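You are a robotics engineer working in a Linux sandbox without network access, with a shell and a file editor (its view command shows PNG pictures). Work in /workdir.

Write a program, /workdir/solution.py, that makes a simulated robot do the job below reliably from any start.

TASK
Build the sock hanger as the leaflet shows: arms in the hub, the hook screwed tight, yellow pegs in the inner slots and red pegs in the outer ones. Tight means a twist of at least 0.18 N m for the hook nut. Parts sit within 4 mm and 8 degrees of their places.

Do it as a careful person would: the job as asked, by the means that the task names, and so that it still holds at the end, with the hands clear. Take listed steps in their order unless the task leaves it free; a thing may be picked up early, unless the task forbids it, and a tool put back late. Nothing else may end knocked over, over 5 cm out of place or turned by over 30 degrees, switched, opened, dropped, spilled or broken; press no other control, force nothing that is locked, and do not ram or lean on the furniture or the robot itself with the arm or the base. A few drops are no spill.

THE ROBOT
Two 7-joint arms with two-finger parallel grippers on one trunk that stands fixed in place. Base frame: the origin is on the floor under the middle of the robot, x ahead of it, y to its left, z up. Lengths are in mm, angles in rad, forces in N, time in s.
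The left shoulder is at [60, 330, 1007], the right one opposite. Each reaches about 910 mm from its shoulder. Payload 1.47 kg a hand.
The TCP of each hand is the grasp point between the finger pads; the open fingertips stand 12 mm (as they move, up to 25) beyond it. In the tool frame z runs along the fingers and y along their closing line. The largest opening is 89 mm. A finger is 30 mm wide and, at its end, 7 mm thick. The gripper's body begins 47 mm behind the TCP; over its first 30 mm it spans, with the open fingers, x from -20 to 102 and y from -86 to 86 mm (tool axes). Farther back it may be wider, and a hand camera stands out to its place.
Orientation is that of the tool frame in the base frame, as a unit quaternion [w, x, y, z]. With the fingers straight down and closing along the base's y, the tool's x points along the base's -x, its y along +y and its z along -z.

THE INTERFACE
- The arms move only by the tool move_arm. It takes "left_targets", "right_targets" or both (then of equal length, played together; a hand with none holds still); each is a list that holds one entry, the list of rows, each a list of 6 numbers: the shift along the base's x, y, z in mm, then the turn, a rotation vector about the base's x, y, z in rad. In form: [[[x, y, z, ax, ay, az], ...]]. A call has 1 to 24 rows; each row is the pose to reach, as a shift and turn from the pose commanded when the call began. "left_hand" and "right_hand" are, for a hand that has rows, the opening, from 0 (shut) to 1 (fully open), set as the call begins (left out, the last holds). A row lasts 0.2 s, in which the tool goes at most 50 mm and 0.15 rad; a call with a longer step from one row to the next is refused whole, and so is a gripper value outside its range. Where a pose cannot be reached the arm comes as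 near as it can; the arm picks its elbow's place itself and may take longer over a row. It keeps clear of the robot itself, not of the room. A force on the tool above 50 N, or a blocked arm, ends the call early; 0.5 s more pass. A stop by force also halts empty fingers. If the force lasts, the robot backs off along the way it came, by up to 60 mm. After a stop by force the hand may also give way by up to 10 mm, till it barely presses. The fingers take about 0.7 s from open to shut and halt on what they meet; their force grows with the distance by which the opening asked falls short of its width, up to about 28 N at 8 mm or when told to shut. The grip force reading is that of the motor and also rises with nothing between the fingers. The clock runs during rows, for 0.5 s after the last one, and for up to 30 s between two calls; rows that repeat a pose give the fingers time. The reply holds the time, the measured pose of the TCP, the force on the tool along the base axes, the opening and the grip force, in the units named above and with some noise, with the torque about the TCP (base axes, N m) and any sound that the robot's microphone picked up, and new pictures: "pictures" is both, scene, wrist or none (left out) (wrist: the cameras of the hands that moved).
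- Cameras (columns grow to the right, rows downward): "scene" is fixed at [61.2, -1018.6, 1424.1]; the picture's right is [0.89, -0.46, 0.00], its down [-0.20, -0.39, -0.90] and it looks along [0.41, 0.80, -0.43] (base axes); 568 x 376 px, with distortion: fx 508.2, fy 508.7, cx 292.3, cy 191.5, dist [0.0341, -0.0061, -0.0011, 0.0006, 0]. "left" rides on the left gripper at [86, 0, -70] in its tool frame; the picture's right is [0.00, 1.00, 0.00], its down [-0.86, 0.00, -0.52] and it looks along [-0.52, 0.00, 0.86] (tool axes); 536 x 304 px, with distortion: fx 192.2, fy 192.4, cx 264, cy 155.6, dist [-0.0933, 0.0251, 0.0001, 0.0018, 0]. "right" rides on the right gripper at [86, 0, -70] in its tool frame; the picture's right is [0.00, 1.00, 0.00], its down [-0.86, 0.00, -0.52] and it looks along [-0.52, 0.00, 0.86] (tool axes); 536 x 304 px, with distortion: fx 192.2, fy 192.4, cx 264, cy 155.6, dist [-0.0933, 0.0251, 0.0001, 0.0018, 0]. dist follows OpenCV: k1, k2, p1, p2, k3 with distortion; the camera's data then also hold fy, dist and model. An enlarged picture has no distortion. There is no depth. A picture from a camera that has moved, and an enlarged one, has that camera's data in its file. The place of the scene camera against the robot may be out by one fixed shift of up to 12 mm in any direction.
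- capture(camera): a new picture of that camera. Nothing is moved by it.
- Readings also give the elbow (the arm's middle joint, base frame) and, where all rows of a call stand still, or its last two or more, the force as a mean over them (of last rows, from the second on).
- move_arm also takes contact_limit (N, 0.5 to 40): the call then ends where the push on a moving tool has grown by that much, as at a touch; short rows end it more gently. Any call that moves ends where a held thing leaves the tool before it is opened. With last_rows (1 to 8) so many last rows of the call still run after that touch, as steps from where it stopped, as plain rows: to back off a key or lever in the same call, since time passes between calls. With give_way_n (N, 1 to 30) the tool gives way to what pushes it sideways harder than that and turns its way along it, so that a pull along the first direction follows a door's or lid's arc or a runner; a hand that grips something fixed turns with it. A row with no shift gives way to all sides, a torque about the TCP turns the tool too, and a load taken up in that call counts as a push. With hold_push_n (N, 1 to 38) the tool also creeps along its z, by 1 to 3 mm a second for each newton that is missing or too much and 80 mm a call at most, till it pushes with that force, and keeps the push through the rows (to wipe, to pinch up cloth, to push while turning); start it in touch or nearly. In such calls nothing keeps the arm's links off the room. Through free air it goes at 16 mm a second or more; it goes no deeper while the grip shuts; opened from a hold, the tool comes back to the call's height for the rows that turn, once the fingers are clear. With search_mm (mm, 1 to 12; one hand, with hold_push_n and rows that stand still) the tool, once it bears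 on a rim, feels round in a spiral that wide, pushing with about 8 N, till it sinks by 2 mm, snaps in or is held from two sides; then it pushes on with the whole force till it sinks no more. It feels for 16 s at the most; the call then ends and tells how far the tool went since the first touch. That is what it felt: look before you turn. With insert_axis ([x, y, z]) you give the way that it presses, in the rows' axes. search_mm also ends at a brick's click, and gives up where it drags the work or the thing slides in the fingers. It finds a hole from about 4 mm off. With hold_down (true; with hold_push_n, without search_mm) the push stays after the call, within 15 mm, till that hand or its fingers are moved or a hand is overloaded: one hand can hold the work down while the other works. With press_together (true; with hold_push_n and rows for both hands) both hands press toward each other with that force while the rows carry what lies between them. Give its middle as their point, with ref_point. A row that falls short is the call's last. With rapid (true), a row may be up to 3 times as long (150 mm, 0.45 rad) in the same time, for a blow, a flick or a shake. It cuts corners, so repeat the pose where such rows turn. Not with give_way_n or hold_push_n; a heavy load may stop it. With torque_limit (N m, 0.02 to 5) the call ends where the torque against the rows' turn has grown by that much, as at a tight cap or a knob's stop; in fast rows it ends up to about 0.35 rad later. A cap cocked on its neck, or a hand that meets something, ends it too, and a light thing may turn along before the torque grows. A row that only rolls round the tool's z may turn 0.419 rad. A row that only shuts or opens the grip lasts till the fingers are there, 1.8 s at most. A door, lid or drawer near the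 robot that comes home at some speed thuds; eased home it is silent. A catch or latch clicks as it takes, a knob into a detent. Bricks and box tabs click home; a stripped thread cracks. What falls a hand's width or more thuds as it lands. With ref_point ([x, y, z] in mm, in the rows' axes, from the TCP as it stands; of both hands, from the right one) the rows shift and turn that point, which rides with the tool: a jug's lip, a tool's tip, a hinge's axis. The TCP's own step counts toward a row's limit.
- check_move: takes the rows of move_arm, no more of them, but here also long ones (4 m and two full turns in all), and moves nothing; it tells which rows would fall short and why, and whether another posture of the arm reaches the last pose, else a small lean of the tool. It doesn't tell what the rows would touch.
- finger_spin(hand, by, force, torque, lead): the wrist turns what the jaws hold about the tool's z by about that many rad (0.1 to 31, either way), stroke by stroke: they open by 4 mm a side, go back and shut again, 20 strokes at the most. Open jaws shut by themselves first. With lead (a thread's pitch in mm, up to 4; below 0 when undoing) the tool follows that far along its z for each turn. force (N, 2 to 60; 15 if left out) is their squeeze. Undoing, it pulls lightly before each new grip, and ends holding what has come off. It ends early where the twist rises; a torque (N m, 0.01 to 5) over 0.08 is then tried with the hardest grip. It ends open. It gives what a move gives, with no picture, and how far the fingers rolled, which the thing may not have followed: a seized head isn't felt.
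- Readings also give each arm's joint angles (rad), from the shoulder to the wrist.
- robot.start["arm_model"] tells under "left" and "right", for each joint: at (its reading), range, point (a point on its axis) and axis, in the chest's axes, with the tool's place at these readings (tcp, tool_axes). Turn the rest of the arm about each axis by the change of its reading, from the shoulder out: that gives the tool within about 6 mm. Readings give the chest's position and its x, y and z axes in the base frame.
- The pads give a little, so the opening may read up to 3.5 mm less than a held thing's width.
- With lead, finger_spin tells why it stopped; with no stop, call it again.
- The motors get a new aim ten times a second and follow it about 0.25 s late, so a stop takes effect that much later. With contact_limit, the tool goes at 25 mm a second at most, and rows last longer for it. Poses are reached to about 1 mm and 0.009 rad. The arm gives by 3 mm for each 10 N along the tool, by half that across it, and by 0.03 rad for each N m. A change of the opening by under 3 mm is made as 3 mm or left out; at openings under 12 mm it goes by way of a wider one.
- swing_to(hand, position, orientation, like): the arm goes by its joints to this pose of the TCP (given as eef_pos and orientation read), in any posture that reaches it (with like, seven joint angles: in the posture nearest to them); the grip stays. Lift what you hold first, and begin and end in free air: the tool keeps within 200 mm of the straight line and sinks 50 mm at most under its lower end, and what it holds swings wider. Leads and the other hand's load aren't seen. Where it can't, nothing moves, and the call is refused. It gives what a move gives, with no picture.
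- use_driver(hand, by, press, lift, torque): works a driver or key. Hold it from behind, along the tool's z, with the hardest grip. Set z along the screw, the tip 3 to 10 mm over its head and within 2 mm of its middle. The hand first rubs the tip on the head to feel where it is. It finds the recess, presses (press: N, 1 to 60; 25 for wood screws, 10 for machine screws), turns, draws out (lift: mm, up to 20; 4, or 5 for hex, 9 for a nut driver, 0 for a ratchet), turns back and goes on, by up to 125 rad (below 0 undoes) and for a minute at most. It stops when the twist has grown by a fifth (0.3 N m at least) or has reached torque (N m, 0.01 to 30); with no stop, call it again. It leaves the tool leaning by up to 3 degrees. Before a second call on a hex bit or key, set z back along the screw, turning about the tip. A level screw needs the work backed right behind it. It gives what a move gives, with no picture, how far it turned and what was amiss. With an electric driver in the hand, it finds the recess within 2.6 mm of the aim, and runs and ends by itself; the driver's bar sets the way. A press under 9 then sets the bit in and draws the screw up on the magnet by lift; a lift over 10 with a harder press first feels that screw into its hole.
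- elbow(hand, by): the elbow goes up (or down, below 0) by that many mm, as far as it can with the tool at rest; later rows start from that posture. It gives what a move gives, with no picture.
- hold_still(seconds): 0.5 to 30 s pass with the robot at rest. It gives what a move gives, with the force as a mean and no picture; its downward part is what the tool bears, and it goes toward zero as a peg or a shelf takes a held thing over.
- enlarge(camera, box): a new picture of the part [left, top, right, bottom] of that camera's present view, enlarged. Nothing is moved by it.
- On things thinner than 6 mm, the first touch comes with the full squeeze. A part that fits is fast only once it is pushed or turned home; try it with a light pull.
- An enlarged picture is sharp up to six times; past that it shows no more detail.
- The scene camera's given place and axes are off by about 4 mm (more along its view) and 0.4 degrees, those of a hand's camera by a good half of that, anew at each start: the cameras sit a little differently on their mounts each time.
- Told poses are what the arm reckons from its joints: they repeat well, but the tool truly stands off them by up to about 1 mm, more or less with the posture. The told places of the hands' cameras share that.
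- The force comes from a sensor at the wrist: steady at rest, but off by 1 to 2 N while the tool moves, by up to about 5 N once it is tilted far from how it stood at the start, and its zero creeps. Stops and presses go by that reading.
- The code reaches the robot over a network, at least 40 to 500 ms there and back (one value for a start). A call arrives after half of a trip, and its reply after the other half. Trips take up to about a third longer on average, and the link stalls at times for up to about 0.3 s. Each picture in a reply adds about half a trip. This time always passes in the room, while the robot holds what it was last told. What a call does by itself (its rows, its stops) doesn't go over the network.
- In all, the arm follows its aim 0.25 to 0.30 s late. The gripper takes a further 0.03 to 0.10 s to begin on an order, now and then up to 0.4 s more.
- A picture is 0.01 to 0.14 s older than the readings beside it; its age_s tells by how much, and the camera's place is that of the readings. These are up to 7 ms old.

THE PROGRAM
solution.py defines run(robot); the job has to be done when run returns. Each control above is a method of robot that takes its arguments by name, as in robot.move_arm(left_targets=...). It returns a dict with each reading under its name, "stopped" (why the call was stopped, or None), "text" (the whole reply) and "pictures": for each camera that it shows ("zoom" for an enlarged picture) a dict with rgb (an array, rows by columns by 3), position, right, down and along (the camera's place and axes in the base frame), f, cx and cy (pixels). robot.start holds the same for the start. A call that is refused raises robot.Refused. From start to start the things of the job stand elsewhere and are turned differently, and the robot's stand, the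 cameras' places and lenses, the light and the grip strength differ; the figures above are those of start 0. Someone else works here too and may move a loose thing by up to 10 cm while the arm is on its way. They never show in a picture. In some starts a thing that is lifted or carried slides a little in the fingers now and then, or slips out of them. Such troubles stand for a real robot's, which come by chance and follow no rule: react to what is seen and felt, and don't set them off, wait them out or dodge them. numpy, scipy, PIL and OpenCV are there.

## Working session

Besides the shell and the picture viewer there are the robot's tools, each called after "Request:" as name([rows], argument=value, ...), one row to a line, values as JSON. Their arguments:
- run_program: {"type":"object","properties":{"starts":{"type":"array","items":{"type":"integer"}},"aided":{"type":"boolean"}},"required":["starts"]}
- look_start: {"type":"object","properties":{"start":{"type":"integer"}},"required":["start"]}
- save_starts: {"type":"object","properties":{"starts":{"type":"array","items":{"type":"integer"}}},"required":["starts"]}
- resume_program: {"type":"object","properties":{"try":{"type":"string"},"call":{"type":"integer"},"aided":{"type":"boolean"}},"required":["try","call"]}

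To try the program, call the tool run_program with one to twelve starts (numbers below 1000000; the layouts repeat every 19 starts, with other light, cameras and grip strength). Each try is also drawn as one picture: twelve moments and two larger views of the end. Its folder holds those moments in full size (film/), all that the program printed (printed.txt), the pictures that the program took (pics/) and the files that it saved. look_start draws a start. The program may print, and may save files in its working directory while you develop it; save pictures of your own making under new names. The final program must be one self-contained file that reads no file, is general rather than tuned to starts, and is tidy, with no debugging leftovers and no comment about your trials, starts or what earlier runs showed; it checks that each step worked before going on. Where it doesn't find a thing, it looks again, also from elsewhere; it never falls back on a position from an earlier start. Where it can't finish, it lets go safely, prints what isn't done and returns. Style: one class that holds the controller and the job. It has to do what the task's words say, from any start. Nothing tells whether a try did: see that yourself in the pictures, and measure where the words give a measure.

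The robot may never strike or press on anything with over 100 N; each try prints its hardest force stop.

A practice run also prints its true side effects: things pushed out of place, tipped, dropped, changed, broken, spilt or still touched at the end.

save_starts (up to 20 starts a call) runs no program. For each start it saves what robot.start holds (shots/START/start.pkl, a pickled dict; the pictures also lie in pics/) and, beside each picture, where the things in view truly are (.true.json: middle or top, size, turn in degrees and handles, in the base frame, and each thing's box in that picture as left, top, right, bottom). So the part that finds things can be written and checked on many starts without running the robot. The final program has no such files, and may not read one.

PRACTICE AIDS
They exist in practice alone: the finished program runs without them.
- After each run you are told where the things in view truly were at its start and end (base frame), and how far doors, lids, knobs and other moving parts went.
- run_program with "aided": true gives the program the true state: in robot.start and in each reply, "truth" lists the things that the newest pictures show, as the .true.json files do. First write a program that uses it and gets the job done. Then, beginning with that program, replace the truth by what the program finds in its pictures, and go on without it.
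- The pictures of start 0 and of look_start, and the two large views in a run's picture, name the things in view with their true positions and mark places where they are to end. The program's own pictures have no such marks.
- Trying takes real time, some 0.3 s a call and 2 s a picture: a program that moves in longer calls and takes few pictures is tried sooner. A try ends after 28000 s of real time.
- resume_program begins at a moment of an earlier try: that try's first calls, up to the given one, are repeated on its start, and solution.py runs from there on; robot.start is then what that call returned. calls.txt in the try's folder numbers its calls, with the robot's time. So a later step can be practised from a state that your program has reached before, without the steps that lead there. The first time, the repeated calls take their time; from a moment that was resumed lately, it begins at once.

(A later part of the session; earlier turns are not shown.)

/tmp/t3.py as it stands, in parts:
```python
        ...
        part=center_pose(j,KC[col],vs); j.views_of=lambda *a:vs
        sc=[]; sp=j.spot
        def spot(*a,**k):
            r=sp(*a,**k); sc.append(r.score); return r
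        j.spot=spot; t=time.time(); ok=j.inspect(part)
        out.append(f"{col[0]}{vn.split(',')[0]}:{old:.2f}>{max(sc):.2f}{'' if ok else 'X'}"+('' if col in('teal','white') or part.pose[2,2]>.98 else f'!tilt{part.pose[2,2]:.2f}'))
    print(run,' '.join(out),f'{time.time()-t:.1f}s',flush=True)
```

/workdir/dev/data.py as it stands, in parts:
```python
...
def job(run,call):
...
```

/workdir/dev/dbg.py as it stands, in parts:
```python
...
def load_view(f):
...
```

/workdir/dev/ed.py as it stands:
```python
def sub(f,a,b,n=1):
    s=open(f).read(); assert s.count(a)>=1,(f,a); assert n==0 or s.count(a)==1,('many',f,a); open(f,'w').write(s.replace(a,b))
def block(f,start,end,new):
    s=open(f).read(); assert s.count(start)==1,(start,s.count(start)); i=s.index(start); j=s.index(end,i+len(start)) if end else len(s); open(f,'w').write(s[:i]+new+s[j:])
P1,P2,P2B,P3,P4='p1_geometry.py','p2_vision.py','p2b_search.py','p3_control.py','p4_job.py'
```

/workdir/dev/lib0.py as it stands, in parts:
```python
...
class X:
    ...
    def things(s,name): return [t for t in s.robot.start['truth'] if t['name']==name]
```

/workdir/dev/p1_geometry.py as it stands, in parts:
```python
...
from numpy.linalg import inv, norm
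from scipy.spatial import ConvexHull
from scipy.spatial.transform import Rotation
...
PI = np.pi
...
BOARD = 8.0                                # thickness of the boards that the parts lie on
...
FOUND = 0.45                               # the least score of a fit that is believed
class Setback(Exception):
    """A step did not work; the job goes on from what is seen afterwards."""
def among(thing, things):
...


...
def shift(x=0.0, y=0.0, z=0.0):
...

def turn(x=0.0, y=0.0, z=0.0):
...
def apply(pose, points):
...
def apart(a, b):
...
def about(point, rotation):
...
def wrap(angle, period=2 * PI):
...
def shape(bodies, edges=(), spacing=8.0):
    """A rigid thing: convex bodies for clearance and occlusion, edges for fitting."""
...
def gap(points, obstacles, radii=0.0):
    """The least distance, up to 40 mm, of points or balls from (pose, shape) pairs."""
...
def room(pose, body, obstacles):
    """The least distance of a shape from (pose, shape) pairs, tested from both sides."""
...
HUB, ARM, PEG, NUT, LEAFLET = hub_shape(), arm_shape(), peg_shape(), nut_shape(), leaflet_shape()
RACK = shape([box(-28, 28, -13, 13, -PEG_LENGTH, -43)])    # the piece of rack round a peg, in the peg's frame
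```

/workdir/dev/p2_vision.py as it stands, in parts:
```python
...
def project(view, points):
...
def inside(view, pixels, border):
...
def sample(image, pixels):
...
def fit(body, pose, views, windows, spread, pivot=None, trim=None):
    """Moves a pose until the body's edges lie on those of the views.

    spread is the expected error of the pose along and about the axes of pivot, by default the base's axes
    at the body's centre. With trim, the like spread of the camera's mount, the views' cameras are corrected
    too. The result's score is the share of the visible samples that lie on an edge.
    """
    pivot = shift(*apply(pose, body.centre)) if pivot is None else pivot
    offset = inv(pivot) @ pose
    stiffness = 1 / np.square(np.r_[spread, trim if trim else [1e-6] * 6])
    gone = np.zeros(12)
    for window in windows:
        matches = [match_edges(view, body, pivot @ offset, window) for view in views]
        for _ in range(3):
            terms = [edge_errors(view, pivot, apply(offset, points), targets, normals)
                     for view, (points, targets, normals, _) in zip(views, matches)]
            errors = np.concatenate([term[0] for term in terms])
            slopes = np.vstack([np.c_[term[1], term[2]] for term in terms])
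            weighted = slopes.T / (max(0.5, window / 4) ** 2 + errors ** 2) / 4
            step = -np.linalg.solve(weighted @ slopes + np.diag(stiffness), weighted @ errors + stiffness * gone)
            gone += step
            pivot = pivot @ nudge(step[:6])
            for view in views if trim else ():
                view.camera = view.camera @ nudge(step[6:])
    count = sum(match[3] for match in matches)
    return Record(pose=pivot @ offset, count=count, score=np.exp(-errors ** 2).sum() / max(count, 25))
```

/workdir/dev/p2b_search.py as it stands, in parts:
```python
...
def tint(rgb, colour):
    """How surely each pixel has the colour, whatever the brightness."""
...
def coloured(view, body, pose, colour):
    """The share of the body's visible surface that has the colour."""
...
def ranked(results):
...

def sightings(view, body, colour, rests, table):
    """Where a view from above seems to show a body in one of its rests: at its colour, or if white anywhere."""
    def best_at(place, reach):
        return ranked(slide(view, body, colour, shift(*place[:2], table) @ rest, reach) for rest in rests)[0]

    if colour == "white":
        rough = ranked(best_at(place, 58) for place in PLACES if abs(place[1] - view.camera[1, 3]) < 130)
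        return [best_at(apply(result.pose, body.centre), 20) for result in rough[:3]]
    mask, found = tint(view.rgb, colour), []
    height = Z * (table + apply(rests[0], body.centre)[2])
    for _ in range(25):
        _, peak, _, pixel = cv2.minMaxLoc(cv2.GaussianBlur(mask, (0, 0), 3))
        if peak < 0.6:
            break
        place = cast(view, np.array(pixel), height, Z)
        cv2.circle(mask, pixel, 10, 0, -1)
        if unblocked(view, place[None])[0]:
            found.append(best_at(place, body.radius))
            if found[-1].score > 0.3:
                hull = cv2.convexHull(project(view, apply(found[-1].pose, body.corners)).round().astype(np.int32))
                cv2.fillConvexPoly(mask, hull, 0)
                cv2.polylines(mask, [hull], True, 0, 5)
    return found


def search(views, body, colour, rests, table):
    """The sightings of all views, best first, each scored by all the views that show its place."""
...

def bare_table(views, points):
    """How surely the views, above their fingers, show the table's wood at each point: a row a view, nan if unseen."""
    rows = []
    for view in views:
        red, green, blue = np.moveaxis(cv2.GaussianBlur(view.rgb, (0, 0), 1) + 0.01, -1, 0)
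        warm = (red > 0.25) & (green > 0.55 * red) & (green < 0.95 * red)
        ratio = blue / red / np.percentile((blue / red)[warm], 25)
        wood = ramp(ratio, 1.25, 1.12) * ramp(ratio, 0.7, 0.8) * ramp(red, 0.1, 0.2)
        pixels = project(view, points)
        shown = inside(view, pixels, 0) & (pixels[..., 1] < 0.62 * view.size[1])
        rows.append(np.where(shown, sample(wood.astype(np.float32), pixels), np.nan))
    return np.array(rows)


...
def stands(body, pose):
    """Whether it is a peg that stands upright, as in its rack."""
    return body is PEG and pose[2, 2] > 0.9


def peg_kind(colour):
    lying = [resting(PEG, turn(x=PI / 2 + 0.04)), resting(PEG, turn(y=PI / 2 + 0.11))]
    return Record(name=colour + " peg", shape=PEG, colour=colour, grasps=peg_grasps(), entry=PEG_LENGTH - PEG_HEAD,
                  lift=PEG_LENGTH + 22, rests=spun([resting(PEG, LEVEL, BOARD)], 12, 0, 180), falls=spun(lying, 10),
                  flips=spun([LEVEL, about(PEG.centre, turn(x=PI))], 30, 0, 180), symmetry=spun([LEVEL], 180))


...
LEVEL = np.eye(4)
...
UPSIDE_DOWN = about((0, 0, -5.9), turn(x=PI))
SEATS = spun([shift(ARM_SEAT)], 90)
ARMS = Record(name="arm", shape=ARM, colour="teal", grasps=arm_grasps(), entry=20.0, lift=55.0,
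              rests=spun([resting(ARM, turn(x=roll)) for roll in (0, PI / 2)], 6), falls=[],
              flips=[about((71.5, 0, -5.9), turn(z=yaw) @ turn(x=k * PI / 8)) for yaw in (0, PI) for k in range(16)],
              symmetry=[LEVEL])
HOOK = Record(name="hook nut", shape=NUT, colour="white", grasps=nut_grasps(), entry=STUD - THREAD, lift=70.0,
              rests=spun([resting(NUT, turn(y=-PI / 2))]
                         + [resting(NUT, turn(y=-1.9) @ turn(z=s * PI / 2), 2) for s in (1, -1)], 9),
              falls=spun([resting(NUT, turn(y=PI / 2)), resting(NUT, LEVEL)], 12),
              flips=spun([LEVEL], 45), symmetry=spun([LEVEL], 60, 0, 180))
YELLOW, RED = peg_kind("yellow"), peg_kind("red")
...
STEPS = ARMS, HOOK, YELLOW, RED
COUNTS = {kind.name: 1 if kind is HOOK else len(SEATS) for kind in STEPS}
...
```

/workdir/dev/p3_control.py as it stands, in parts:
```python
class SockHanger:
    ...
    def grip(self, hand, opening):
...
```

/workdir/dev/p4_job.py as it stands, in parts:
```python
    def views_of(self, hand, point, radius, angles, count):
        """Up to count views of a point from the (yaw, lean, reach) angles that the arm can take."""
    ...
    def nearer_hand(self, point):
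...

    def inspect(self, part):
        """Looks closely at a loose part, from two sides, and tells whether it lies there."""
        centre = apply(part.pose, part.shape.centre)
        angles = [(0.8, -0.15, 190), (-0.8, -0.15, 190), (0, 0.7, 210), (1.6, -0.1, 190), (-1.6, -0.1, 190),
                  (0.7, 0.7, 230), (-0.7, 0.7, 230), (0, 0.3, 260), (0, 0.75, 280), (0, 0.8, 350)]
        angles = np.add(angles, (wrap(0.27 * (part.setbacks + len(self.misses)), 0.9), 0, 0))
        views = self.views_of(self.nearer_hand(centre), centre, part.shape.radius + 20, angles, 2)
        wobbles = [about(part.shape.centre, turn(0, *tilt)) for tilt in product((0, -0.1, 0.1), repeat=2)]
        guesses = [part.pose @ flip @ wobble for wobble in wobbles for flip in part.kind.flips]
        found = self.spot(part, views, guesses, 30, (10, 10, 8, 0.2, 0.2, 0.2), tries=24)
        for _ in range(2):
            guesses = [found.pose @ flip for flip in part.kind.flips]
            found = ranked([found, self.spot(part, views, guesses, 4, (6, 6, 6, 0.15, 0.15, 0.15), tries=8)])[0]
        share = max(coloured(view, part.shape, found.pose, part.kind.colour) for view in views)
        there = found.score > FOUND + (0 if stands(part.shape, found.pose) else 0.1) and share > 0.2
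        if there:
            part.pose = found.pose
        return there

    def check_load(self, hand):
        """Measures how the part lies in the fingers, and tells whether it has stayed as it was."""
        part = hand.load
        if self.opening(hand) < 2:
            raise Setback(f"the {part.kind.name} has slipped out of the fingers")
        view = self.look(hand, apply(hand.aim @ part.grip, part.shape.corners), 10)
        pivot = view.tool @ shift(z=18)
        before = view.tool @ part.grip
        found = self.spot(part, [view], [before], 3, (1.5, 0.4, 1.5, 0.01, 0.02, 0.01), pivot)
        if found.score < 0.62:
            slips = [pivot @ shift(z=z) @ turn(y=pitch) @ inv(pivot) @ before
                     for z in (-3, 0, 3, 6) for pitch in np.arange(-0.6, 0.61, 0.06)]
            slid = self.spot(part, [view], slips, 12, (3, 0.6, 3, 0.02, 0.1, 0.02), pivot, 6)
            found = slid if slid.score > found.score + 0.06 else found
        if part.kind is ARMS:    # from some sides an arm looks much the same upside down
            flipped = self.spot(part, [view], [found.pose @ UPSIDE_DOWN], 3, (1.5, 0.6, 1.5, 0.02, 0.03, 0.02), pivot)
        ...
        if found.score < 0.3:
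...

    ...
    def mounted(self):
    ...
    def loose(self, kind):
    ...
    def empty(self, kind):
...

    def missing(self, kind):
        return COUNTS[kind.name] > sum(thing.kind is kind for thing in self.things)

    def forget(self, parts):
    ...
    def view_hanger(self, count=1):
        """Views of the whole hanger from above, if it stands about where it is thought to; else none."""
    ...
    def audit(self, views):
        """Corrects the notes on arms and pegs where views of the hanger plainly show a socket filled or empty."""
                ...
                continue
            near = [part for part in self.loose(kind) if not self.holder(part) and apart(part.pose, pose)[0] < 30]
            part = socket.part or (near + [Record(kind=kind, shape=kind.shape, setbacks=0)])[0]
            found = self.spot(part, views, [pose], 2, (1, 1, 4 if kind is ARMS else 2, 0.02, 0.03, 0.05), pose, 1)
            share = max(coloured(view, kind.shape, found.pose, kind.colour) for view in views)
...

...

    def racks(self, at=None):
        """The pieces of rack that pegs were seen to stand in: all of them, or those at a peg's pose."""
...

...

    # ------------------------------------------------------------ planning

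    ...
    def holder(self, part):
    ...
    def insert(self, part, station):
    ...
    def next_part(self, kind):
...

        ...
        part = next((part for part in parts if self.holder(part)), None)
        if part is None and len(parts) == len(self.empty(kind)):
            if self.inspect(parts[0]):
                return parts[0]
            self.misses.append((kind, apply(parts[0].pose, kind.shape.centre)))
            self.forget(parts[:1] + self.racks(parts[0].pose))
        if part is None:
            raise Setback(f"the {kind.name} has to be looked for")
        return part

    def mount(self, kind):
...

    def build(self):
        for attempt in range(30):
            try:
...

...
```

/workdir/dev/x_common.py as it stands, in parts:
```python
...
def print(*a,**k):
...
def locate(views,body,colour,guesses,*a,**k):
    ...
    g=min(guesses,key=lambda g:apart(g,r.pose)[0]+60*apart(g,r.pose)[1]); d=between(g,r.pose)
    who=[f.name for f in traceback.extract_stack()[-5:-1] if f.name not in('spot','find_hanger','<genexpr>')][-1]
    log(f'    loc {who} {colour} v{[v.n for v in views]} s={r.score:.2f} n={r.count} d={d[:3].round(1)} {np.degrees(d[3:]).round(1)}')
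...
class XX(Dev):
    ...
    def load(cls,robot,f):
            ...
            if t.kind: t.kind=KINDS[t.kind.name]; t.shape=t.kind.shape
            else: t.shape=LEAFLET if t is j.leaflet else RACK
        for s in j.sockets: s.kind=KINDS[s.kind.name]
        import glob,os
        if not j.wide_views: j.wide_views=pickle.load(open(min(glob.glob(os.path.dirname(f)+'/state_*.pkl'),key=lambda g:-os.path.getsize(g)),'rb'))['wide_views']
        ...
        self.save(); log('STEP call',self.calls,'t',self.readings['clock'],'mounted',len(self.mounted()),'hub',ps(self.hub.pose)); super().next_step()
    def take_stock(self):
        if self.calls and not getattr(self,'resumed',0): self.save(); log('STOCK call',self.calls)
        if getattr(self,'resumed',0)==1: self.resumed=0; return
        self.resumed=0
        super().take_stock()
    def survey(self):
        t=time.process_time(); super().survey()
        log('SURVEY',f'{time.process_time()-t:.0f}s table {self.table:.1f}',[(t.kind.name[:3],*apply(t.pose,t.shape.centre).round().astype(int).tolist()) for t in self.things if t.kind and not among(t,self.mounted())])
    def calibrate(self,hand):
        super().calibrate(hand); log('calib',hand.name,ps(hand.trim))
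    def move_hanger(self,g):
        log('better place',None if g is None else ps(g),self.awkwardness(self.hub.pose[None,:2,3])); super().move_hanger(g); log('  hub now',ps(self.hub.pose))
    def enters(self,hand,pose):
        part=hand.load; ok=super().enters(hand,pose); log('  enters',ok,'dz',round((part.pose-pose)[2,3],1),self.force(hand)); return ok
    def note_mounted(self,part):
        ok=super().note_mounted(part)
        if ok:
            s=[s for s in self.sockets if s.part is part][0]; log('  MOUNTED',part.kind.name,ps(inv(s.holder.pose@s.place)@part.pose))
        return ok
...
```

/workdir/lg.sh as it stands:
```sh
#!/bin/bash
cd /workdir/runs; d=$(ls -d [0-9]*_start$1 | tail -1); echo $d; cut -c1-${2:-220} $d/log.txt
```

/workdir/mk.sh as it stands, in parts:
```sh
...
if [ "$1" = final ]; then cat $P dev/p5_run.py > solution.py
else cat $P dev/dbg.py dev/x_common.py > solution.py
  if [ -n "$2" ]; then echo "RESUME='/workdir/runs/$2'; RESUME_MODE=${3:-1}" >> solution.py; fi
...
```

View /tmp/m.png

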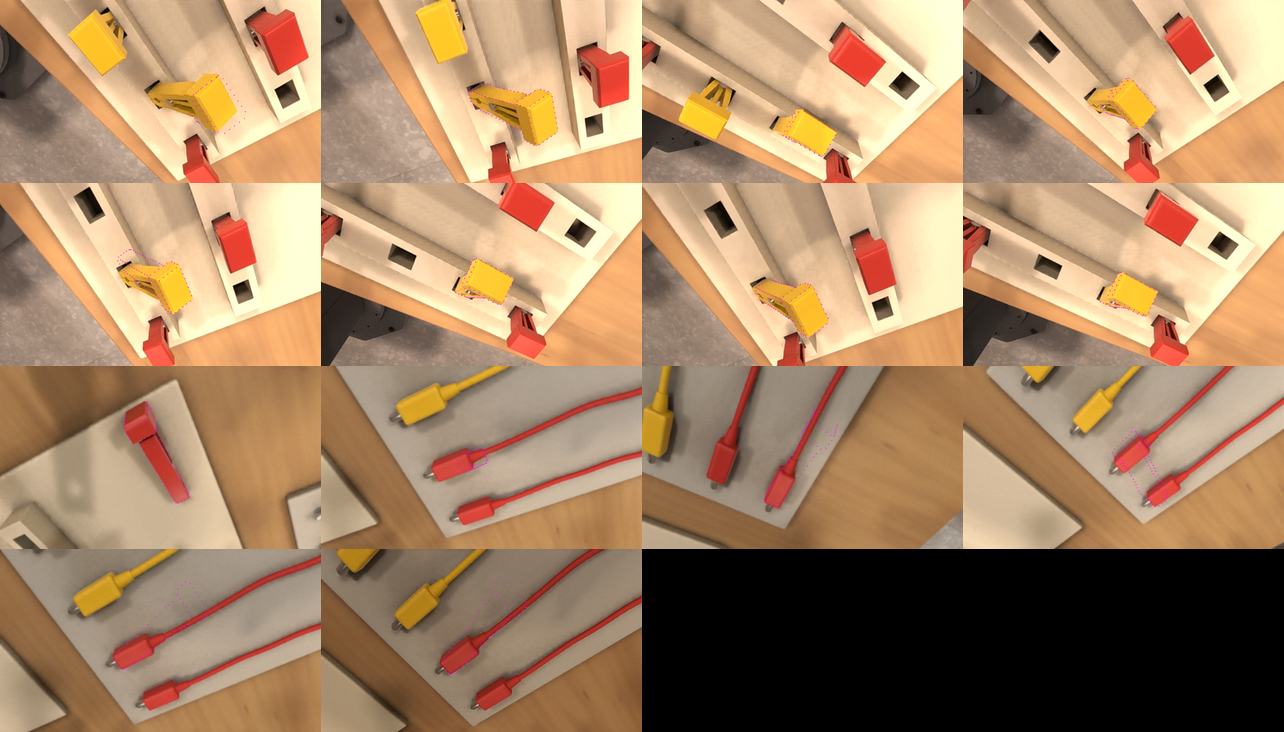

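```bash
cd /workdir/dev && cat > /tmp/e4.py <<'EOF'
from ed import *
sub(P1, "from scipy.spatial import ConvexHull", "from scipy import ndimage\nfrom scipy.spatial import ConvexHull")
sub(P2B, '''                hull = cv2.convexHull(project(view, apply(found[-1].pose, body.corners)).round().astype(np.int32))
                cv2.fillConvexPoly(mask, hull, 0)
                cv2.polylines(mask, [hull], True, 0, 5)
''', '''                blank(mask, view, found[-1].pose, body)
''')
sub(P2B, '''def sightings(view,''', '''def blank(mask, view, pose, body):
    """Wipes a body, and a little round it, out of a view's mask."""
    hull = cv2.convexHull(project(view, apply(pose, body.corners)).clip(-5000, 5000).round().astype(np.int32))
    cv2.fillConvexPoly(mask, hull, 0)
    cv2.polylines(mask, [hull], True, 0, 5)


def sightings(view,''')
sub(P2B, '''def bare_table(views, points):''', '''def blobs(views, colour, known, table):
    """The middles of the spaces, at any height, that several views show in the colour, known bodies left aside."""
    grid = np.moveaxis(np.mgrid[240:860:6, -520:780:6, 8:190:6], 0, -1) + table * Z
    points, votes, counts = grid.reshape(len(grid), -1, 3), 0, 0
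    for view in views:
        mask, pixels = tint(view.rgb, colour), project(view, points)
        for pose, body in known:
            blank(mask, view, pose, body)
        shown = inside(view, pixels, 0)
        votes, counts = votes + shown * sample(cv2.GaussianBlur(mask, (0, 0), 1.5), pixels), counts + shown
    labels, count = ndimage.label((votes > np.maximum(1.5, 0.62 * counts)).reshape(grid.shape[:3]))
    return [grid[labels == k].mean(0) for k in range(1, count + 1) if (labels == k).sum() >= 25]


def bare_table(views, points):''')
EOF
PYTHONPATH=. python /tmp/e4.py; cat > /tmp/t7.py <<'EOF'
import sys,re,os; sys.path.insert(0,'/workdir/dev')
from data import *
KC={'teal':ARMS,'white':HOOK,'yellow':YELLOW,'red':RED}
for run,kind in (('023_start47',YELLOW),('023_start49',RED),('023_start43',YELLOW),('023_start45',RED),('023_start42',RED),('023_start39',ARMS),('023_start39',RED)):
    R=f'/workdir/runs/{run}/'; L=open(R+'log.txt').read().split('\n'); n=0
    for i,l in enumerate(L):
        if l.startswith('SURVEY') and any('STOCK' in x for x in L[:i]):
            call=int([x for x in L[:i] if x.startswith('STOCK')][-1].split()[-1])
            why=[x for x in L[:i] if 'Setback' in x][-1]
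            if kind.name not in why and 'left the tool' not in why: continue
            vh=[int(re.search(r'v\[(\d+)',x)[1]) for x in L[:i] if 'loc view_hanger' in x]
            last=vh[-1]; first=max(v for v in vh if v<last-5)+1
            vs=[load_view(R+f'v{k:03d}.pkl') for k in range(first,last)]
            vs=[v for v in vs if v.f>215 and v.camera[2,3]>1130 ]
            j=job(run,call)
            known=[(t.pose,t.shape) for t in j.things if (t.kind is kind and not j.holder(t)) or t is j.leaflet]
            t=time.time(); b=blobs(vs,kind.colour,known,j.table)
            print(run,kind.name,call,len(vs),[x.round().astype(int).tolist() for x in b],f'{time.time()-t:.1f}s'); n+=1
            if n>=3: break
EOF
python /tmp/t7.py; grep -h "SURVEY" ../runs/023_start4[235]/log.txt ../runs/023_start39/log.txt | sed 's/^SURVEY.*hub[^)]*)//' | cut -c1-130
```

```text
023_start47 yellow peg 475 9 [[541, -281, 819], [806, -306, 785], [809, -266, 781]] 0.4s
023_start47 yellow peg 530 8 [[540, -282, 811], [823, -307, 756], [823, -265, 756]] 0.3s
023_start47 yellow peg 580 9 [[542, -281, 810], [822, -307, 758], [822, -265, 756]] 0.3s
023_start49 red peg 633 9 [[486, -6, 897], [665, -294, 789], [668, -254, 780]] 0.3s
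023_start49 red peg 683 8 [[482, -7, 884], [676, -295, 755], [675, -253, 756]] 0.3s
023_start49 red peg 732 9 [[484, -7, 892], [675, -295, 757], [675, -253, 758]] 0.3s
023_start43 yellow peg 512 9 [[550, -60, 759], [715, -234, 873], [762, -260, 785], [766, -219, 774]] 0.3s
023_start45 red peg 762 9 [[520, 50, 761], [675, -343, 762], [675, -301, 762]] 0.3s
023_start42 red peg 627 8 [[337, -220, 800], [624, -295, 757], [622, -252, 758]] 0.3s
023_start39 arm 126 9 [[415, 521, 799]] 0.3s
023_start39 arm 659 9 [] 0.3s
023_start39 red peg 659 9 [[483, 43, 804], [674, -193, 761], [673, -151, 762]] 0.3s
, ('arm', 529, 459, 755), ('arm', 466, 494, 755), ('arm', 291, 561, 755), ('arm', 335, 352, 755), ('yel', 417, -214, 785), ('yel',
, ('yel', 417, -214, 785), ('yel', 409, -112, 785), ('yel', 334, -168, 785), ('yel', 334, -117, 785), ('red', 331, -64, 785), ('re
, ('red', 331, -64, 785), ('red', 412, -164, 785), ('red', 342, -218, 785), ('red', 405, -59, 785)]
, ('arm', 647, 382, 755), ('arm', 676, 511, 755), ('arm', 420, 446, 756), ('arm', 473, 303, 755), ('yel', 562, -195, 785), ('yel',
, ('red', 486, -299, 785), ('red', 562, -248, 785), ('red', 563, -145, 785), ('red', 489, -145, 785), ('yel', 487, -197, 785), ('y
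, ('arm', 574, 310, 755), ('arm', 573, 463, 755), ('arm', 397, 335, 755), ('arm', 360, 497, 755), ('yel', 445, -168, 785), ('yel',
, ('red', 448, -217, 785), ('red', 447, -115, 785), ('red', 374, -117, 785), ('red', 375, -271, 785), ('yel', 448, -167, 785), ('y
, ('red', 448, -217, 785), ('red', 447, -115, 785), ('red', 374, -117, 785), ('red', 375, -271, 785), ('yel', 448, -162, 785), ('y
, ('red', 374, -117, 785), ('red', 501, 40, 754)]
, ('arm', 497, 563, 754), ('arm', 406, 535, 754), ('arm', 599, 517, 754), ('arm', 366, 565, 754), ('yel', 447, -63, 784), ('yel', 
, ('yel', 447, -63, 784), ('yel', 453, 39, 784), ('yel', 375, -10, 784), ('yel', 377, 45, 784), ('red', 454, 93, 784), ('red', 448
, ('red', 454, 93, 784), ('red', 448, -14, 784), ('red', 381, 96, 784), ('red', 370, -59, 784), ('yel', 452, 40, 784), ('yel', 375
, ('red', 482, 41, 784), ('red', 453, 92, 784), ('red', 380, 96, 784), ('red', 370, -60, 784)]
```

```bash
cd /workdir/dev && python - <<'EOF'
s=open('/tmp/t7.py').read()
s=s.replace("t=time.time(); b=","for v in vs: v.blinds=v.blinds+[(t.pose,t.shape) for t in [j.leaflet,j.hub]+j.mounted()]\n            print('    ',[(round(float(r.score),2),*r.centre.round().astype(int).tolist()) for r in search(vs,kind.shape,kind.colour,kind.rests+kind.falls,j.table)[:6]])\n            t=time.time(); b=")
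s=s.replace("if n>=3","if n>=2")
open('/tmp/t8.py','w').write(s)
EOF
python /tmp/t8.py | cut -c1-210
```

```text
     [(0.56, 520, -229, 784), (0.4, 522, -279, 784), (0.16, 818, -307, 784), (0.16, 817, -265, 784)]
023_start47 yellow peg 475 9 [[541, -281, 819], [806, -306, 785], [809, -266, 781]] 0.3s
     [(0.43, 521, -225, 784), (0.24, 522, -278, 784), (0.11, 842, -267, 760), (0.09, 816, -265, 784), (0.09, 808, -309, 753), (0.09, 541, -302, 753)]
023_start47 yellow peg 530 8 [[540, -282, 811], [823, -307, 756], [823, -265, 756]] 0.3s
     [(0.26, 366, -75, 784), (0.14, 698, -300, 753), (0.13, 693, -254, 759), (0.11, 700, -246, 784), (0.1, 474, -43, 784), (0.09, 427, -19, 753)]
023_start49 red peg 633 9 [[486, -6, 897], [665, -294, 789], [668, -254, 780]] 0.3s
     [(0.27, 366, -76, 784), (0.17, 694, -255, 759), (0.12, 698, -300, 753), (0.1, 433, -15, 759), (0.1, 446, -16, 784), (0.0, 739, 282, 759)]
023_start49 red peg 683 8 [[482, -7, 884], [676, -295, 755], [675, -253, 756]] 0.3s
     [(0.55, 487, -197, 785), (0.4, 546, -61, 754), (0.19, 765, -259, 785), (0.16, 779, -218, 785), (0.13, 793, -220, 760)]
023_start43 yellow peg 512 9 [[550, -60, 759], [715, -234, 873], [762, -260, 785], [766, -219, 774]] 0.3s
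     [(0.33, 501, 40, 754), (0.31, 374, -117, 785), (0.29, 696, -342, 760), (0.25, 695, -303, 760), (0.22, 520, 49, 785), (0.14, 481, 9, 760)]
023_start45 red peg 762 9 [[520, 50, 761], [675, -343, 762], [675, -301, 762]] 0.3s
     [(0.33, 331, -64, 785), (0.32, 412, -164, 785), (0.32, 342, -218, 785), (0.3, 405, -59, 785), (0.17, 612, -254, 785), (0.15, 646, -299, 754)]
023_start42 red peg 627 8 [[337, -220, 800], [624, -295, 757], [622, -252, 758]] 0.3s
     [(0.48, 405, 532, 754), (0.47, 499, 564, 754), (0.41, 366, 565, 754)]
023_start39 arm 126 9 [[415, 521, 799]] 0.3s
     []
023_start39 arm 659 9 [] 0.3s
     [(0.52, 482, 41, 784), (0.39, 453, 92, 784), (0.32, 370, -60, 784), (0.3, 380, 96, 784), (0.23, 693, -196, 760), (0.22, 693, -153, 760)]
023_start39 red peg 659 9 [[483, 43, 804], [674, -193, 761], [673, -151, 762]] 0.3s
```

```bash
cd /workdir && ./lg.sh 45 200 | sed -n '/INJECTED DROP red/,/MOUNTED/p' | grep -v "audit\|STOCK\|^SURVEY\|plan red peg None" | cut -c1-150 | head -60; ./lg.sh 43 200 | grep -B14 "Setback 2" | cut -c1-170
```

```text
PRINT INJECTED DROP red peg way [475.11  55.77 941.14] [91.16 -1.44 -0.47]
  plan red peg [('left', [2.0, -0.0, 14.0], [-0.0, 0.0, -1.0], 0.0, 0.0), ('left', [2.0, -0.0, 14.0], [-0.0, 0.0, -1.0], 0.0, 5.3)] 0.1s call 759
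PRINT Setback 3: the red peg has slipped out of the fingers
    loc view_hanger None v[202, 203] s=0.89 n=825 d=[-0.1 -0.7  0.2] [-0.1 -0.1 -0. ]
    loc view_hanger None v[216] s=0.90 n=412 d=[ 0.   0.1 -0. ] [-0.1 -0.1  0. ]
STEP call 803 t 1207.2 mounted 11 hub [482.99 104.78 844.85] [11.63  0.    0.  ]
    loc inspect red v[217, 218] s=0.78 n=116 d=[-3.3  3.6 -1.4] [-0.7  0.1  0.3]
    loc inspect red v[217, 218] s=0.78 n=116 d=[0. 0. 0.] [ 0.  0. -0.]
    loc inspect red v[217, 218] s=0.78 n=116 d=[0. 0. 0.] [ 0.  0. -0.]
  plan red peg [('left', [0.0, 0.0, 16.0], [0.0, 0.0, -1.0], 0.0, 0.0), ('left', [0.0, 0.0, 16.0], [0.0, 0.0, -1.0], 0.0, 0.1)] 0.1s call 812
    loc seize red v[219] s=0.87 n=53 d=[-0.2 -0.9  1.5] [ 0.7 -0.2  0.3]
    loc seize red v[220] s=0.85 n=31 d=[-0.  -1.2  1.5] [ 1.7 -0.1 -0.3]
    loc check_load red v[221] s=0.91 n=46 d=[ 0.   0.3 -0.5] [-0.6 -0.1  0.1]
  plan red peg [('left', [1.0, -0.0, 15.0], [-0.0, 0.0, -1.0], 0.0, 0.0), ('left', [1.0, -0.0, 15.0], [-0.0, 0.0, -1.0], 0.0, 0.2)] 0.1s call 826
    loc check_load red v[222] s=0.85 n=46 d=[-0.   0.2  0.4] [-0.1 -0.  -0. ]
    loc check_load red v[223] s=0.87 n=46 d=[-0.   0.2  0.1] [-0.1 -0.1  0.1]
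    loc sight None v[224] s=0.88 n=230 d=[-0.4 -0.   0.4] [-0.2 -0.  -0. ]
    loc sight teal v[224] s=0.93 n=73 d=[-0.3  0.3  0.4] [-0.2 -0.   0.2]
  enters True dz 1.3 [0.  0.4 1.4]
    loc sight None v[225] s=0.92 n=99 d=[-0.1  0.  -0. ] [-0. -0.  0.]
    loc sight teal v[225] s=0.94 n=40 d=[-0.2  0.2  0.2] [-0.1 -0.  -0. ]
    loc sight None v[226] s=0.89 n=206 d=[ 0.1 -0.2  0.4] [-0.1 -0.  -0.1]
    loc sight teal v[226] s=0.95 n=54 d=[-0.3  0.1  0.2] [-0.1 -0.   0.1]
    loc confirm red v[227] s=0.87 n=39 d=[0.6 0.  1.3] [-1.   0.3  0.1]
  MOUNTED red peg [0.09 0.56 1.34] [ 0.06 -0.88 -0.52]
    loc seize yellow v[160] s=0.68 n=89 d=[ 0.2 -0.9  0.2] [ 0.5  0.4 -0.3]
    loc seize yellow v[161] s=0.79 n=58 d=[-0.2 -1.3  0.7] [-0.3  0.3 -0.7]
    loc check_load yellow v[162] s=0.83 n=65 d=[-0.1  0.8 -0.2] [-0.1 -0.  -0. ]
  plan yellow peg [('right', [-4.0, -0.0, 18.0], [0.3, 0.0, -1.0], 0.0, 0.0), ('right', [-4.0, -0.0, 18.0], [0.3, 0.0, -1.0], 0.1, 0.2)] 0.1s call 630
    loc check_load yellow v[163] s=0.80 n=65 d=[ 0.4 -0.3 -0.6] [0.1 0.1 0. ]
    loc check_load yellow v[164] s=0.74 n=66 d=[ 0.2 -0.1 -0.3] [0.1 0.2 0.1]
    loc sight None v[165] s=0.87 n=97 d=[-0.1 -0.  -1. ] [-0.   0.  -0.1]
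    loc sight teal v[165] s=0.90 n=57 d=[-0.7  0.1 -0.5] [0.  0.  0.2]
  enters True dz 1.4 [1.  0.2 0. ]
    loc sight None v[166] s=0.78 n=74 d=[-0.7  0.1 -0.6] [ 0.  -0.1  0. ]
    loc sight teal v[166] s=0.98 n=30 d=[-0.3 -0.1 -0.5] [0.1 0.3 0. ]
    loc sight None v[167] s=0.81 n=112 d=[-0.   0.1 -0.3] [-0.1 -0.2  0.1]
    loc sight teal v[167] s=0.91 n=57 d=[-0.3 -0.1 -0.5] [0.1 0.2 0. ]
    loc confirm yellow v[168] s=0.11 n=3 d=[ 0.   0.4 -0.3] [-0.2 -0.  -0.5]
PRINT Setback 2: the yellow peg is not seen in its place
```

```bash
cd /workdir && ./lg.sh 45 200 | sed -n '/^STEP.*mounted 12/,$p' | grep -v "audit\|STOCK\|^SURVEY\|plan red peg None" | cut -c1-150 | head -56
```

```text
STEP call 841 t 1267.2 mounted 12 hub [482.63 104.57 844.85] [11.59  0.    0.  ]
    loc inspect red v[228, 229] s=0.65 n=116 d=[-2.2  2.3 -5.3] [ 2.2  1.1 -1.9]
    loc inspect red v[228, 229] s=0.64 n=111 d=[-0.  -0.3  3. ] [-1.6  2.5  0.2]
    loc inspect red v[228, 229] s=0.64 n=111 d=[-0.  -0.3  3. ] [-1.6  2.5  0.2]
  plan red peg [('right', [0.0, 22.0, -52.0], [0.0, -1.0, 0.0], 1.0, 0.0), ('left', [0.0, 0.0, 16.0], [0.0, 0.0, -1.0], 0.7, 0.0), ('left', [0.0, 0.0,
better place [557.63 224.57 844.85] [11.59  0.    0.  ] [24.86]
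    loc view_hanger None v[230] s=0.68 n=446 d=[ 2.3  6.7 -0.8] [-0.1 -0.1 -1.6]
    loc seize white v[231] s=0.78 n=93 d=[ 0.5 -0.3  1.2] [-0.  -0.4  0.3]
    loc seize white v[232] s=0.80 n=71 d=[ 0.6 -0.1 -0.1] [ 0.1 -0.3  0. ]
    loc view_hanger None v[233] s=0.90 n=381 d=[-0.5 -0.2 -0.5] [-0.  -0.1 -0.1]
  hub now [556.91 224.06 844.85] [11.14  0.    0.  ]
PRINT Setback 4: there is no way to bring the red peg to its place
    loc view_hanger None v[234, 235] s=0.85 n=776 d=[ 0.   0.1 -0.2] [-0.1 -0.2  0. ]
STEP call 873 t 1319.9 mounted 12 hub [556.91 224.18 844.85] [11.17  0.    0.  ]
    loc inspect red v[236, 237] s=0.65 n=177 d=[1.4 0.6 2. ] [-4.1  2.3  1. ]
    loc inspect red v[236, 237] s=0.64 n=177 d=[ 0.  0. -0.] [ 0. -0.  0.]
    loc inspect red v[236, 237] s=0.64 n=177 d=[ 0.  0. -0.] [ 0. -0.  0.]
  plan red peg [('right', [0.0, 22.0, -52.0], [0.0, -1.0, 0.0], 0.6, 0.0), ('left', [0.0, 0.0, 16.0], [0.0, 0.0, -1.0], 0.7, 0.0), ('left', [0.0, 0.0,
    loc seize red v[238] s=0.50 n=57 d=[-2.1  0.5 -0.4] [ 0.1  0.  -0.2]
    loc seize red v[239] s=0.70 n=56 d=[ 1.5  1.2 -0.9] [-1.7 -0.2 -1.2]
    loc check_load red v[240] s=0.72 n=56 d=[ 0.5  0.4 -1.5] [0.  0.3 0.1]
  plan red peg [('right', [-0.0, 25.0, -49.0], [-0.0, -1.0, -0.0], 0.0, 0.0), ('left', [0.0, 0.0, 16.0], [0.0, 0.0, -1.0], 0.7, 0.0), ('left', [0.0, 0
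    loc check_load red v[241] s=0.77 n=56 d=[-0.2 -0.4  1.3] [ 0.7 -0.3 -0.1]
    loc seize red v[242] s=0.73 n=74 d=[0.5 1.  2.3] [-2.  -1.5 -0.4]
    loc seize red v[243] s=0.70 n=56 d=[-0.2  1.1 -0.4] [-1.1 -0.  -0. ]
    loc check_load red v[244] s=0.57 n=56 d=[ 0.  -0.7  0. ] [-0.4  0.  -0.1]
    loc check_load red v[244] s=0.58 n=56 d=[ 0.1 -0.6  0. ] [-0.4  0.1 -0.5]
  plan red peg [('left', [0.0, 1.0, 16.0], [-0.0, -0.0, -1.0], 0.0, 0.0), ('left', [0.0, 1.0, 16.0], [-0.0, -0.0, -1.0], 0.0, 3.0)] 0.1s call 910
    loc check_load red v[245] s=0.59 n=56 d=[ 0.1 -0.2  0.1] [ 0.5  0.2 -0.1]
    loc check_load red v[245] s=0.61 n=56 d=[ 0.1 -0.2  0.2] [ 0.6  0.2 -0.1]
    loc check_load red v[246] s=0.59 n=56 d=[ 0.1 -0.3  0.4] [-0.1 -0.1 -0. ]
    loc check_load red v[246] s=0.62 n=56 d=[-0.3 -0.6  0.6] [-0.1 -1.  -0.7]
    loc sight None v[247] s=0.79 n=175 d=[-0.5 -0.2 -0.1] [-0.  -0.2  0.2]
    loc sight teal v[247] s=0.86 n=90 d=[-0.1 -0.3  0.5] [ 0.  -0.2  0. ]
    stop 918 stopped in row 6 (left hand): the force on the tool changed by as much as was asked; the commanded p
  enters False dz 60.9 [-0.1 -0.6  2.8]
    loc check_load red v[248] s=0.60 n=56 d=[ 0.  -0.   0.1] [-0.4 -0.   0. ]
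    loc check_load red v[248] s=0.64 n=56 d=[0.3 0.  0.1] [-0.5  0.6  0.5]
    loc sight None v[249] s=0.81 n=179 d=[ 0.1  0.1 -0.2] [-0.  -0.1 -0. ]
    loc sight teal v[249] s=0.86 n=90 d=[-0.1 -0.3  0.4] [ 0.  -0.2  0.1]
    stop 924 stopped in row 5 (left hand): the force on the tool changed by as much as was asked; the commanded p
  enters False dz 60.9 [-0.3 -0.3  2.7]
    loc check_load red v[250] s=0.56 n=56 d=[ 0.  -0.2  0.3] [-0.1 -0.1 -0. ]
    loc check_load red v[250] s=0.67 n=56 d=[-0.3  1.1 -1.5] [-1.1 -0.3 -0.1]
    loc sight None v[251] s=0.81 n=177 d=[-0.1  0.1  0.3] [-0.  -0.1 -0.1]
    loc sight teal v[251] s=0.88 n=90 d=[-0.2 -0.2  0.7] [ 0.1 -0.2 -0. ]
    stop 930 stopped in row 7 (left hand): the force on the tool changed by as much as was asked; the commanded p
  enters False dz 59.7 [ 0.1 -0.2  2.7]
    loc check_load red v[252] s=0.63 n=56 d=[ 0.  -0.1  0.1] [0.2 0.1 0.1]
    loc sight None v[253] s=0.78 n=178 d=[ 0.3 -0.   0. ] [ 0.  -0.1 -0.1]
    loc sight teal v[253] s=0.87 n=91 d=[-0.1 -0.3  0.5] [ 0.  -0.2  0.1]
  enters True dz 0.8 [ 0.  -0.4  0.9]
    loc sight None v[254] s=0.78 n=155 d=[0.5 0.1 0.2] [ 0.1 -0.1  0.4]
    loc sight teal v[254] s=0.91 n=57 d=[-0.2 -0.3  0.7] [-0.  -0.2  0.1]
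    loc sight None v[255] s=0.79 n=153 d=[-0.4  0.3 -0. ] [ 0.  -0.  -0.1]
    loc sight teal v[255] s=0.92 n=69 d=[-0.2 -0.2  0.5] [-0.  -0.1  0.1]
```

```bash
cd /workdir/dev && cat > /tmp/e5.py <<'EOF'
from ed import *
block(P4, "    def inspect(self, part):", "    def check_load(self, hand):", '''    def identify(self, part, views):
        """The best fit of a loose part near its noted pose or, where that fits poorly, in any attitude."""
        def turned(pose, turns):
            return [pose @ about(part.shape.centre, rotation) for rotation in turns]

        def alike(pose):
            return [guess for flip in part.kind.flips for guess in turned(pose @ flip, WOBBLES)]

        spread = (10, 10, 8, 0.2, 0.2, 0.2)
        found = self.spot(part, views, alike(part.pose), 30, spread, tries=24)
        if found.score < 0.7:
            for view in views:
                view.blinds = view.grippers + self.obstacles(part, *self.racks())
            tumbled = locate(views, part.shape, part.kind.colour, turned(part.pose, TUMBLES), 30, spread, tries=50)
            for _ in range(3):
                nearby = turned(tumbled.pose, [LEVEL] + JIGGLES) + alike(tumbled.pose)
                tumbled = ranked([tumbled, locate(views, part.shape, part.kind.colour, nearby, 8, spread, tries=24)])[0]
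            found = tumbled if tumbled.score > found.score * min(1, found.count / 80) else found
        return ranked([found, self.spot(part, views, alike(found.pose), 4, spread, tries=12)])[0]

    def inspect(self, part):
        """Looks closely at a loose part from two sides, notes its pose or forgets it, and tells whether it is there."""
        centre = apply(part.pose, part.shape.centre)
        angles = [(0.8, -0.15, 190), (-0.8, -0.15, 190), (0, 0.7, 210), (1.6, -0.1, 190), (-1.6, -0.1, 190),
                  (0.7, 0.7, 230), (-0.7, 0.7, 230), (0, 0.3, 260), (0, 0.75, 280), (0, 0.8, 350)]
        angles = np.add(angles, (wrap(0.27 * (part.setbacks + len(self.misses)), 0.9), 0, 0))
        views = self.views_of(self.nearer_hand(centre), centre, part.shape.radius + 20, angles, 2)
        found = self.identify(part, views)
        standing = stands(part.shape, found.pose)
        share = max(coloured(view, part.shape, found.pose, part.kind.colour) for view in views)
        there = found.score > FOUND + (0 if standing else 0.08) and share > 0.2
        if there:
            part.pose = found.pose
        else:
            self.misses.append((part.kind, centre))
            self.forget([part])
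        if not (there and standing):
            self.forget([part.rack])
        part.rack = None
        return there

''')
sub(P2B, "SEATS = spun", '''WOBBLES = [turn(0, *tilt) for tilt in product((0, -0.1, 0.1), repeat=2)]
JIGGLES = [turn(*angles) for angles in product((-0.3, -0.15, 0, 0.15, 0.3), repeat=3)]
TUMBLES = [turn(*angles) for angles in Rotation.random(2500, 0).as_rotvec()]
SEATS = spun''')
sub(P2B, "return body is PEG and pose[2, 2] > 0.9", "return body is PEG and pose[2, 2] > 0.97")
sub(P2, "max(count, 25))", "max(count, 25 * len(views)))")
sub(P4, '''    def missing(self, kind):
        return COUNTS[kind.name] > sum(thing.kind is kind for thing in self.things)
''', '''    def missing(self, kind):
        return COUNTS[kind.name] - sum(thing.kind is kind for thing in self.things)
''')
block(P4, "    def racks(self, at=None):", "    # ------------------------------------------------------------ planning", '''    def racks(self):
        return [thing for thing in self.things if thing.shape is RACK]

    def strays(self, kind, views):
        """Where the views show something in a kind's colour that is not noted."""
        known = [(thing.pose, thing.shape) for thing in self.things if thing.kind is kind or thing is self.leaflet]
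        return [] if kind is HOOK else blobs(views, kind.colour, known, self.table)

    def note_parts(self, kind, views):
        """Notes the likeliest sightings as the missing parts of a kind. What else is seen at first is doubted later."""
        def merit(lead):
            doubts = sum(other is kind and norm(lead.centre - centre) < 35 for other, centre in self.misses)
            doubts += gap(apply(lead.pose, kind.shape.skin), self.obstacles(*self.racks())) < -2.5
            return lead.score * 0.6 ** doubts * (1.3 if stands(kind.shape, lead.pose) else 1)

        leads = search(views, kind.shape, kind.colour, kind.rests + kind.falls * (self.scans > 1), self.table)
        if self.scans > 1:
            leads += [Record(pose=shift(*centre) @ turn(x=PI / 2) @ shift(*-kind.shape.centre), centre=centre, score=0.25)
                      for centre in self.strays(kind, views)]
        while leads and self.missing(kind) > 0:
            part = new_part(kind, leads.pop(np.argmax([merit(lead) for lead in leads])).pose)
            self.things.append(part)
            if stands(kind.shape, part.pose) and all(apart(rack.pose, part.pose)[0] > 20 for rack in self.racks()):
                part.rack = Record(kind=None, shape=RACK, pose=part.pose)
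                self.things.append(part.rack)
        if self.scans == 1:
            self.misses += [(kind, centre) for centre in self.strays(kind, views)]

    def let_fall(self, part):
        """Notes a part that has slipped from the fingers on the first thing below it."""
        obstacles = self.obstacles(part)
        while apply(part.pose, part.shape.corners)[:, 2].min() > self.table + BOARD and room(part.pose, part.shape, obstacles) > 0:
            part.pose = shift(z=-4) @ part.pose

''')
sub(P2B, '''def peg_kind(colour):''', '''def new_part(kind, pose):
    """The note on a part; rack is the piece of rack that is taken to be there as long as the part seems to be."""
    return Record(kind=kind, shape=kind.shape, pose=pose, setbacks=0, rack=None)


def peg_kind(colour):''')
sub(P4, '''            near = [part for part in self.loose(kind) if not self.holder(part) and apart(part.pose, pose)[0] < 30]
            part = socket.part or (near + [Record(kind=kind, shape=kind.shape, setbacks=0)])[0]
''', '''            near = [part for part in self.loose(kind) if not self.holder(part) and part.pose[2, 3] > pose[2, 3] - 20
                    and norm((part.pose - pose)[:2, 3]) < 30]
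            part = socket.part or (near + [new_part(kind, pose)])[0]
''')
sub(P4, '''        if part is None and len(parts) == len(self.empty(kind)):
            if self.inspect(parts[0]):
                return parts[0]
            self.misses.append((kind, apply(parts[0].pose, kind.shape.centre)))
            self.forget(parts[:1] + self.racks(parts[0].pose))
        if part is None:
            raise Setback(f"the {kind.name} has to be looked for")
        return part
''', '''        if part is None and not (parts and self.inspect(parts[0])):
            raise Setback(f"the {kind.name} has to be looked for")
        return part or parts[0]
''')
block(P4, "    def take_stock(self):", "    def build(self):", '''    def take_stock(self):
        """Makes sure of what the hands hold and where the hanger is; surveys the table if anything is missing."""
        fallen = []
        for hand in self.hands.values():
            if hand.load and self.grip(hand, 0) < 2:
                fallen.append(hand.load)
                hand.load = None
                self.let_fall(fallen[-1])
        views = self.hub.pose is not None and self.view_hanger(2 if self.mounted() else 1)
        if views:
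            self.audit(views)
        for part in fallen:
            if not among(part, self.mounted()):
                self.inspect(part)
        if not views or any(map(self.missing, STEPS)) or not all(hand.calibrated for hand in self.hands.values()):
            self.survey()

''')
sub('x_common.py', "            else: t.shape=LEAFLET if t is j.leaflet else RACK\n", "            else: t.shape=LEAFLET if t is j.leaflet else RACK\n            vars(t).setdefault('rack',None)\n")
sub('data.py', "        else: t.shape=LEAFLET if t is j.leaflet else RACK\n", "        else: t.shape=LEAFLET if t is j.leaflet else RACK\n        vars(t).setdefault('rack',None)\n")
sub('x_common.py', "if f.name not in('spot','find_hanger','<genexpr>')][-1]", "if f.name not in('spot','find_hanger','<genexpr>','identify')][-1]")
EOF
PYTHONPATH=. python /tmp/e5.py; python - <<'EOF'
s=open('/tmp/t3.py').read()
s=s.replace("""        sc=[]; sp=j.spot
        def spot(*a,**k):
            r=sp(*a,**k); sc.append(r.score); return r
        j.spot=spot;""","""        sc=[]; sp=j.identify
        def spot(*a,**k):
            r=sp(*a,**k); sc.append(r.score); return r
        j.identify=spot;""").replace("part.pose[2,2]>.98 else f'!tilt{part.pose[2,2]:.2f}'","part.pose[2,2]>.98 or not ok else f'!tilt{part.pose[2,2]:.2f}@{apply(part.pose,PEG.centre).round().astype(int).tolist()}'").replace("[:24]","[:22]")
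open('/tmp/t3.py','w').write(s)
EOF
(python /tmp/t3.py 023_start47 022_start36 020_start30 > /tmp/a.txt 2>&1 &  python /tmp/t3.py 023_start49 019_start24 019_start22 > /tmp/b.txt 2>&1; wait); cat /tmp/a.txt /tmp/b.txt
```

```text
023_start47 t24:0.95>0.95 t35:0.92>0.92 t46:0.95>0.95 t57:0.92>0.92 w70:0.75>0.75 y90:0.75>0.75 y101:0.69>0.69 y112:0.77>0.77 y132:0.43>0.62!tilt0.85@[535, -281, 804] y147:0.55>0.71!tilt0.85@[535, -281, 804] y164:0.47>0.64!tilt0.85@[535, -280, 804] y169:0.76>0.76 y180:0.50>0.51X y185:0.48>0.70!tilt0.85@[535, -281, 804] y190:0.42>0.73!tilt0.85@[535, -280, 804] y207:0.42>0.47X y222:0.47>0.78!tilt0.84@[535, -280, 804] y227:0.46>0.74!tilt0.85@[535, -280, 804] y232:0.50>0.50X y237:0.50>0.70!tilt0.85@[535, -281, 804] y242:0.49>0.70!tilt0.85@[535, -281, 804] y248:0.38>0.66!tilt0.85@[535, -280, 804] 9.6s
022_start36 t23:0.86>0.86 t34:0.85>0.86 t45:0.22>0.31X t62:0.93>0.93 t73:0.90>0.90 w86:0.37>0.35X w101:0.31>0.36X w118:0.79>0.79 y138:0.69>0.69 y149:0.83>0.83 y160:0.69>0.69 y171:0.83>0.83 r182:0.57>0.57 r193:0.63>0.63 r204:0.78>0.78 r215:0.77>0.77 1.2s
020_start30 t26:0.83>0.83 t37:0.88>0.88 t48:0.84>0.84 t59:0.86>0.86 w72:0.83>0.83 w77:0.15>0.47X w94:0.75>0.75 y114:0.87>0.87 y125:0.81>0.82 y136:0.71>0.72 y147:0.82>0.82 r158:0.33>0.36X r173:0.85>0.85 r184:0.86>0.86 r195:0.85>0.85 r206:0.81>0.81 1.3s
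023_start49 t26:0.81>0.81 t37:0.81>0.81 t48:0.90>0.90 t59:0.83>0.83 w72:0.75>0.75 y92:0.80>0.80 y103:0.76>0.76 y114:0.72>0.72 y125:0.71>0.72 r136:0.74>0.74 r147:0.77>0.77 r158:0.77>0.77 r178:0.31>0.31X r193:0.33>0.34X r210:0.33>0.42X r227:0.41>0.41X r242:0.35>0.34X r259:0.11>0.23X r276:0.63>0.63!tilt0.14@[561, -68, 756] r292:0.72>0.73 r310:0.67>0.67 r330:0.69>0.69 9.2s
019_start24 t27:0.50>0.92 t42:0.91>0.91 t53:0.80>0.80 t68:0.91>0.91 w79:0.69>0.69 y105:0.60>0.61 y116:0.60>0.61 y127:0.65>0.65 y138:0.63>0.64 r149:0.58>0.59 r160:0.60>0.61 r171:0.54>0.60 r183:0.67>0.67 8.4s
019_start22 t45:0.39>0.92 t59:0.42>0.90 t75:0.50>0.92 t86:0.88>0.88 t98:0.91>0.91 t109:0.92>0.93 w120:0.76>0.76 w125:0.74>0.74 y141:0.57>0.60 y152:0.62>0.64 y163:0.64>0.66 y174:0.60>0.60 r185:0.64>0.66 r196:0.58>0.60 r207:0.59>0.61 r218:0.59>0.60 8.4s
```

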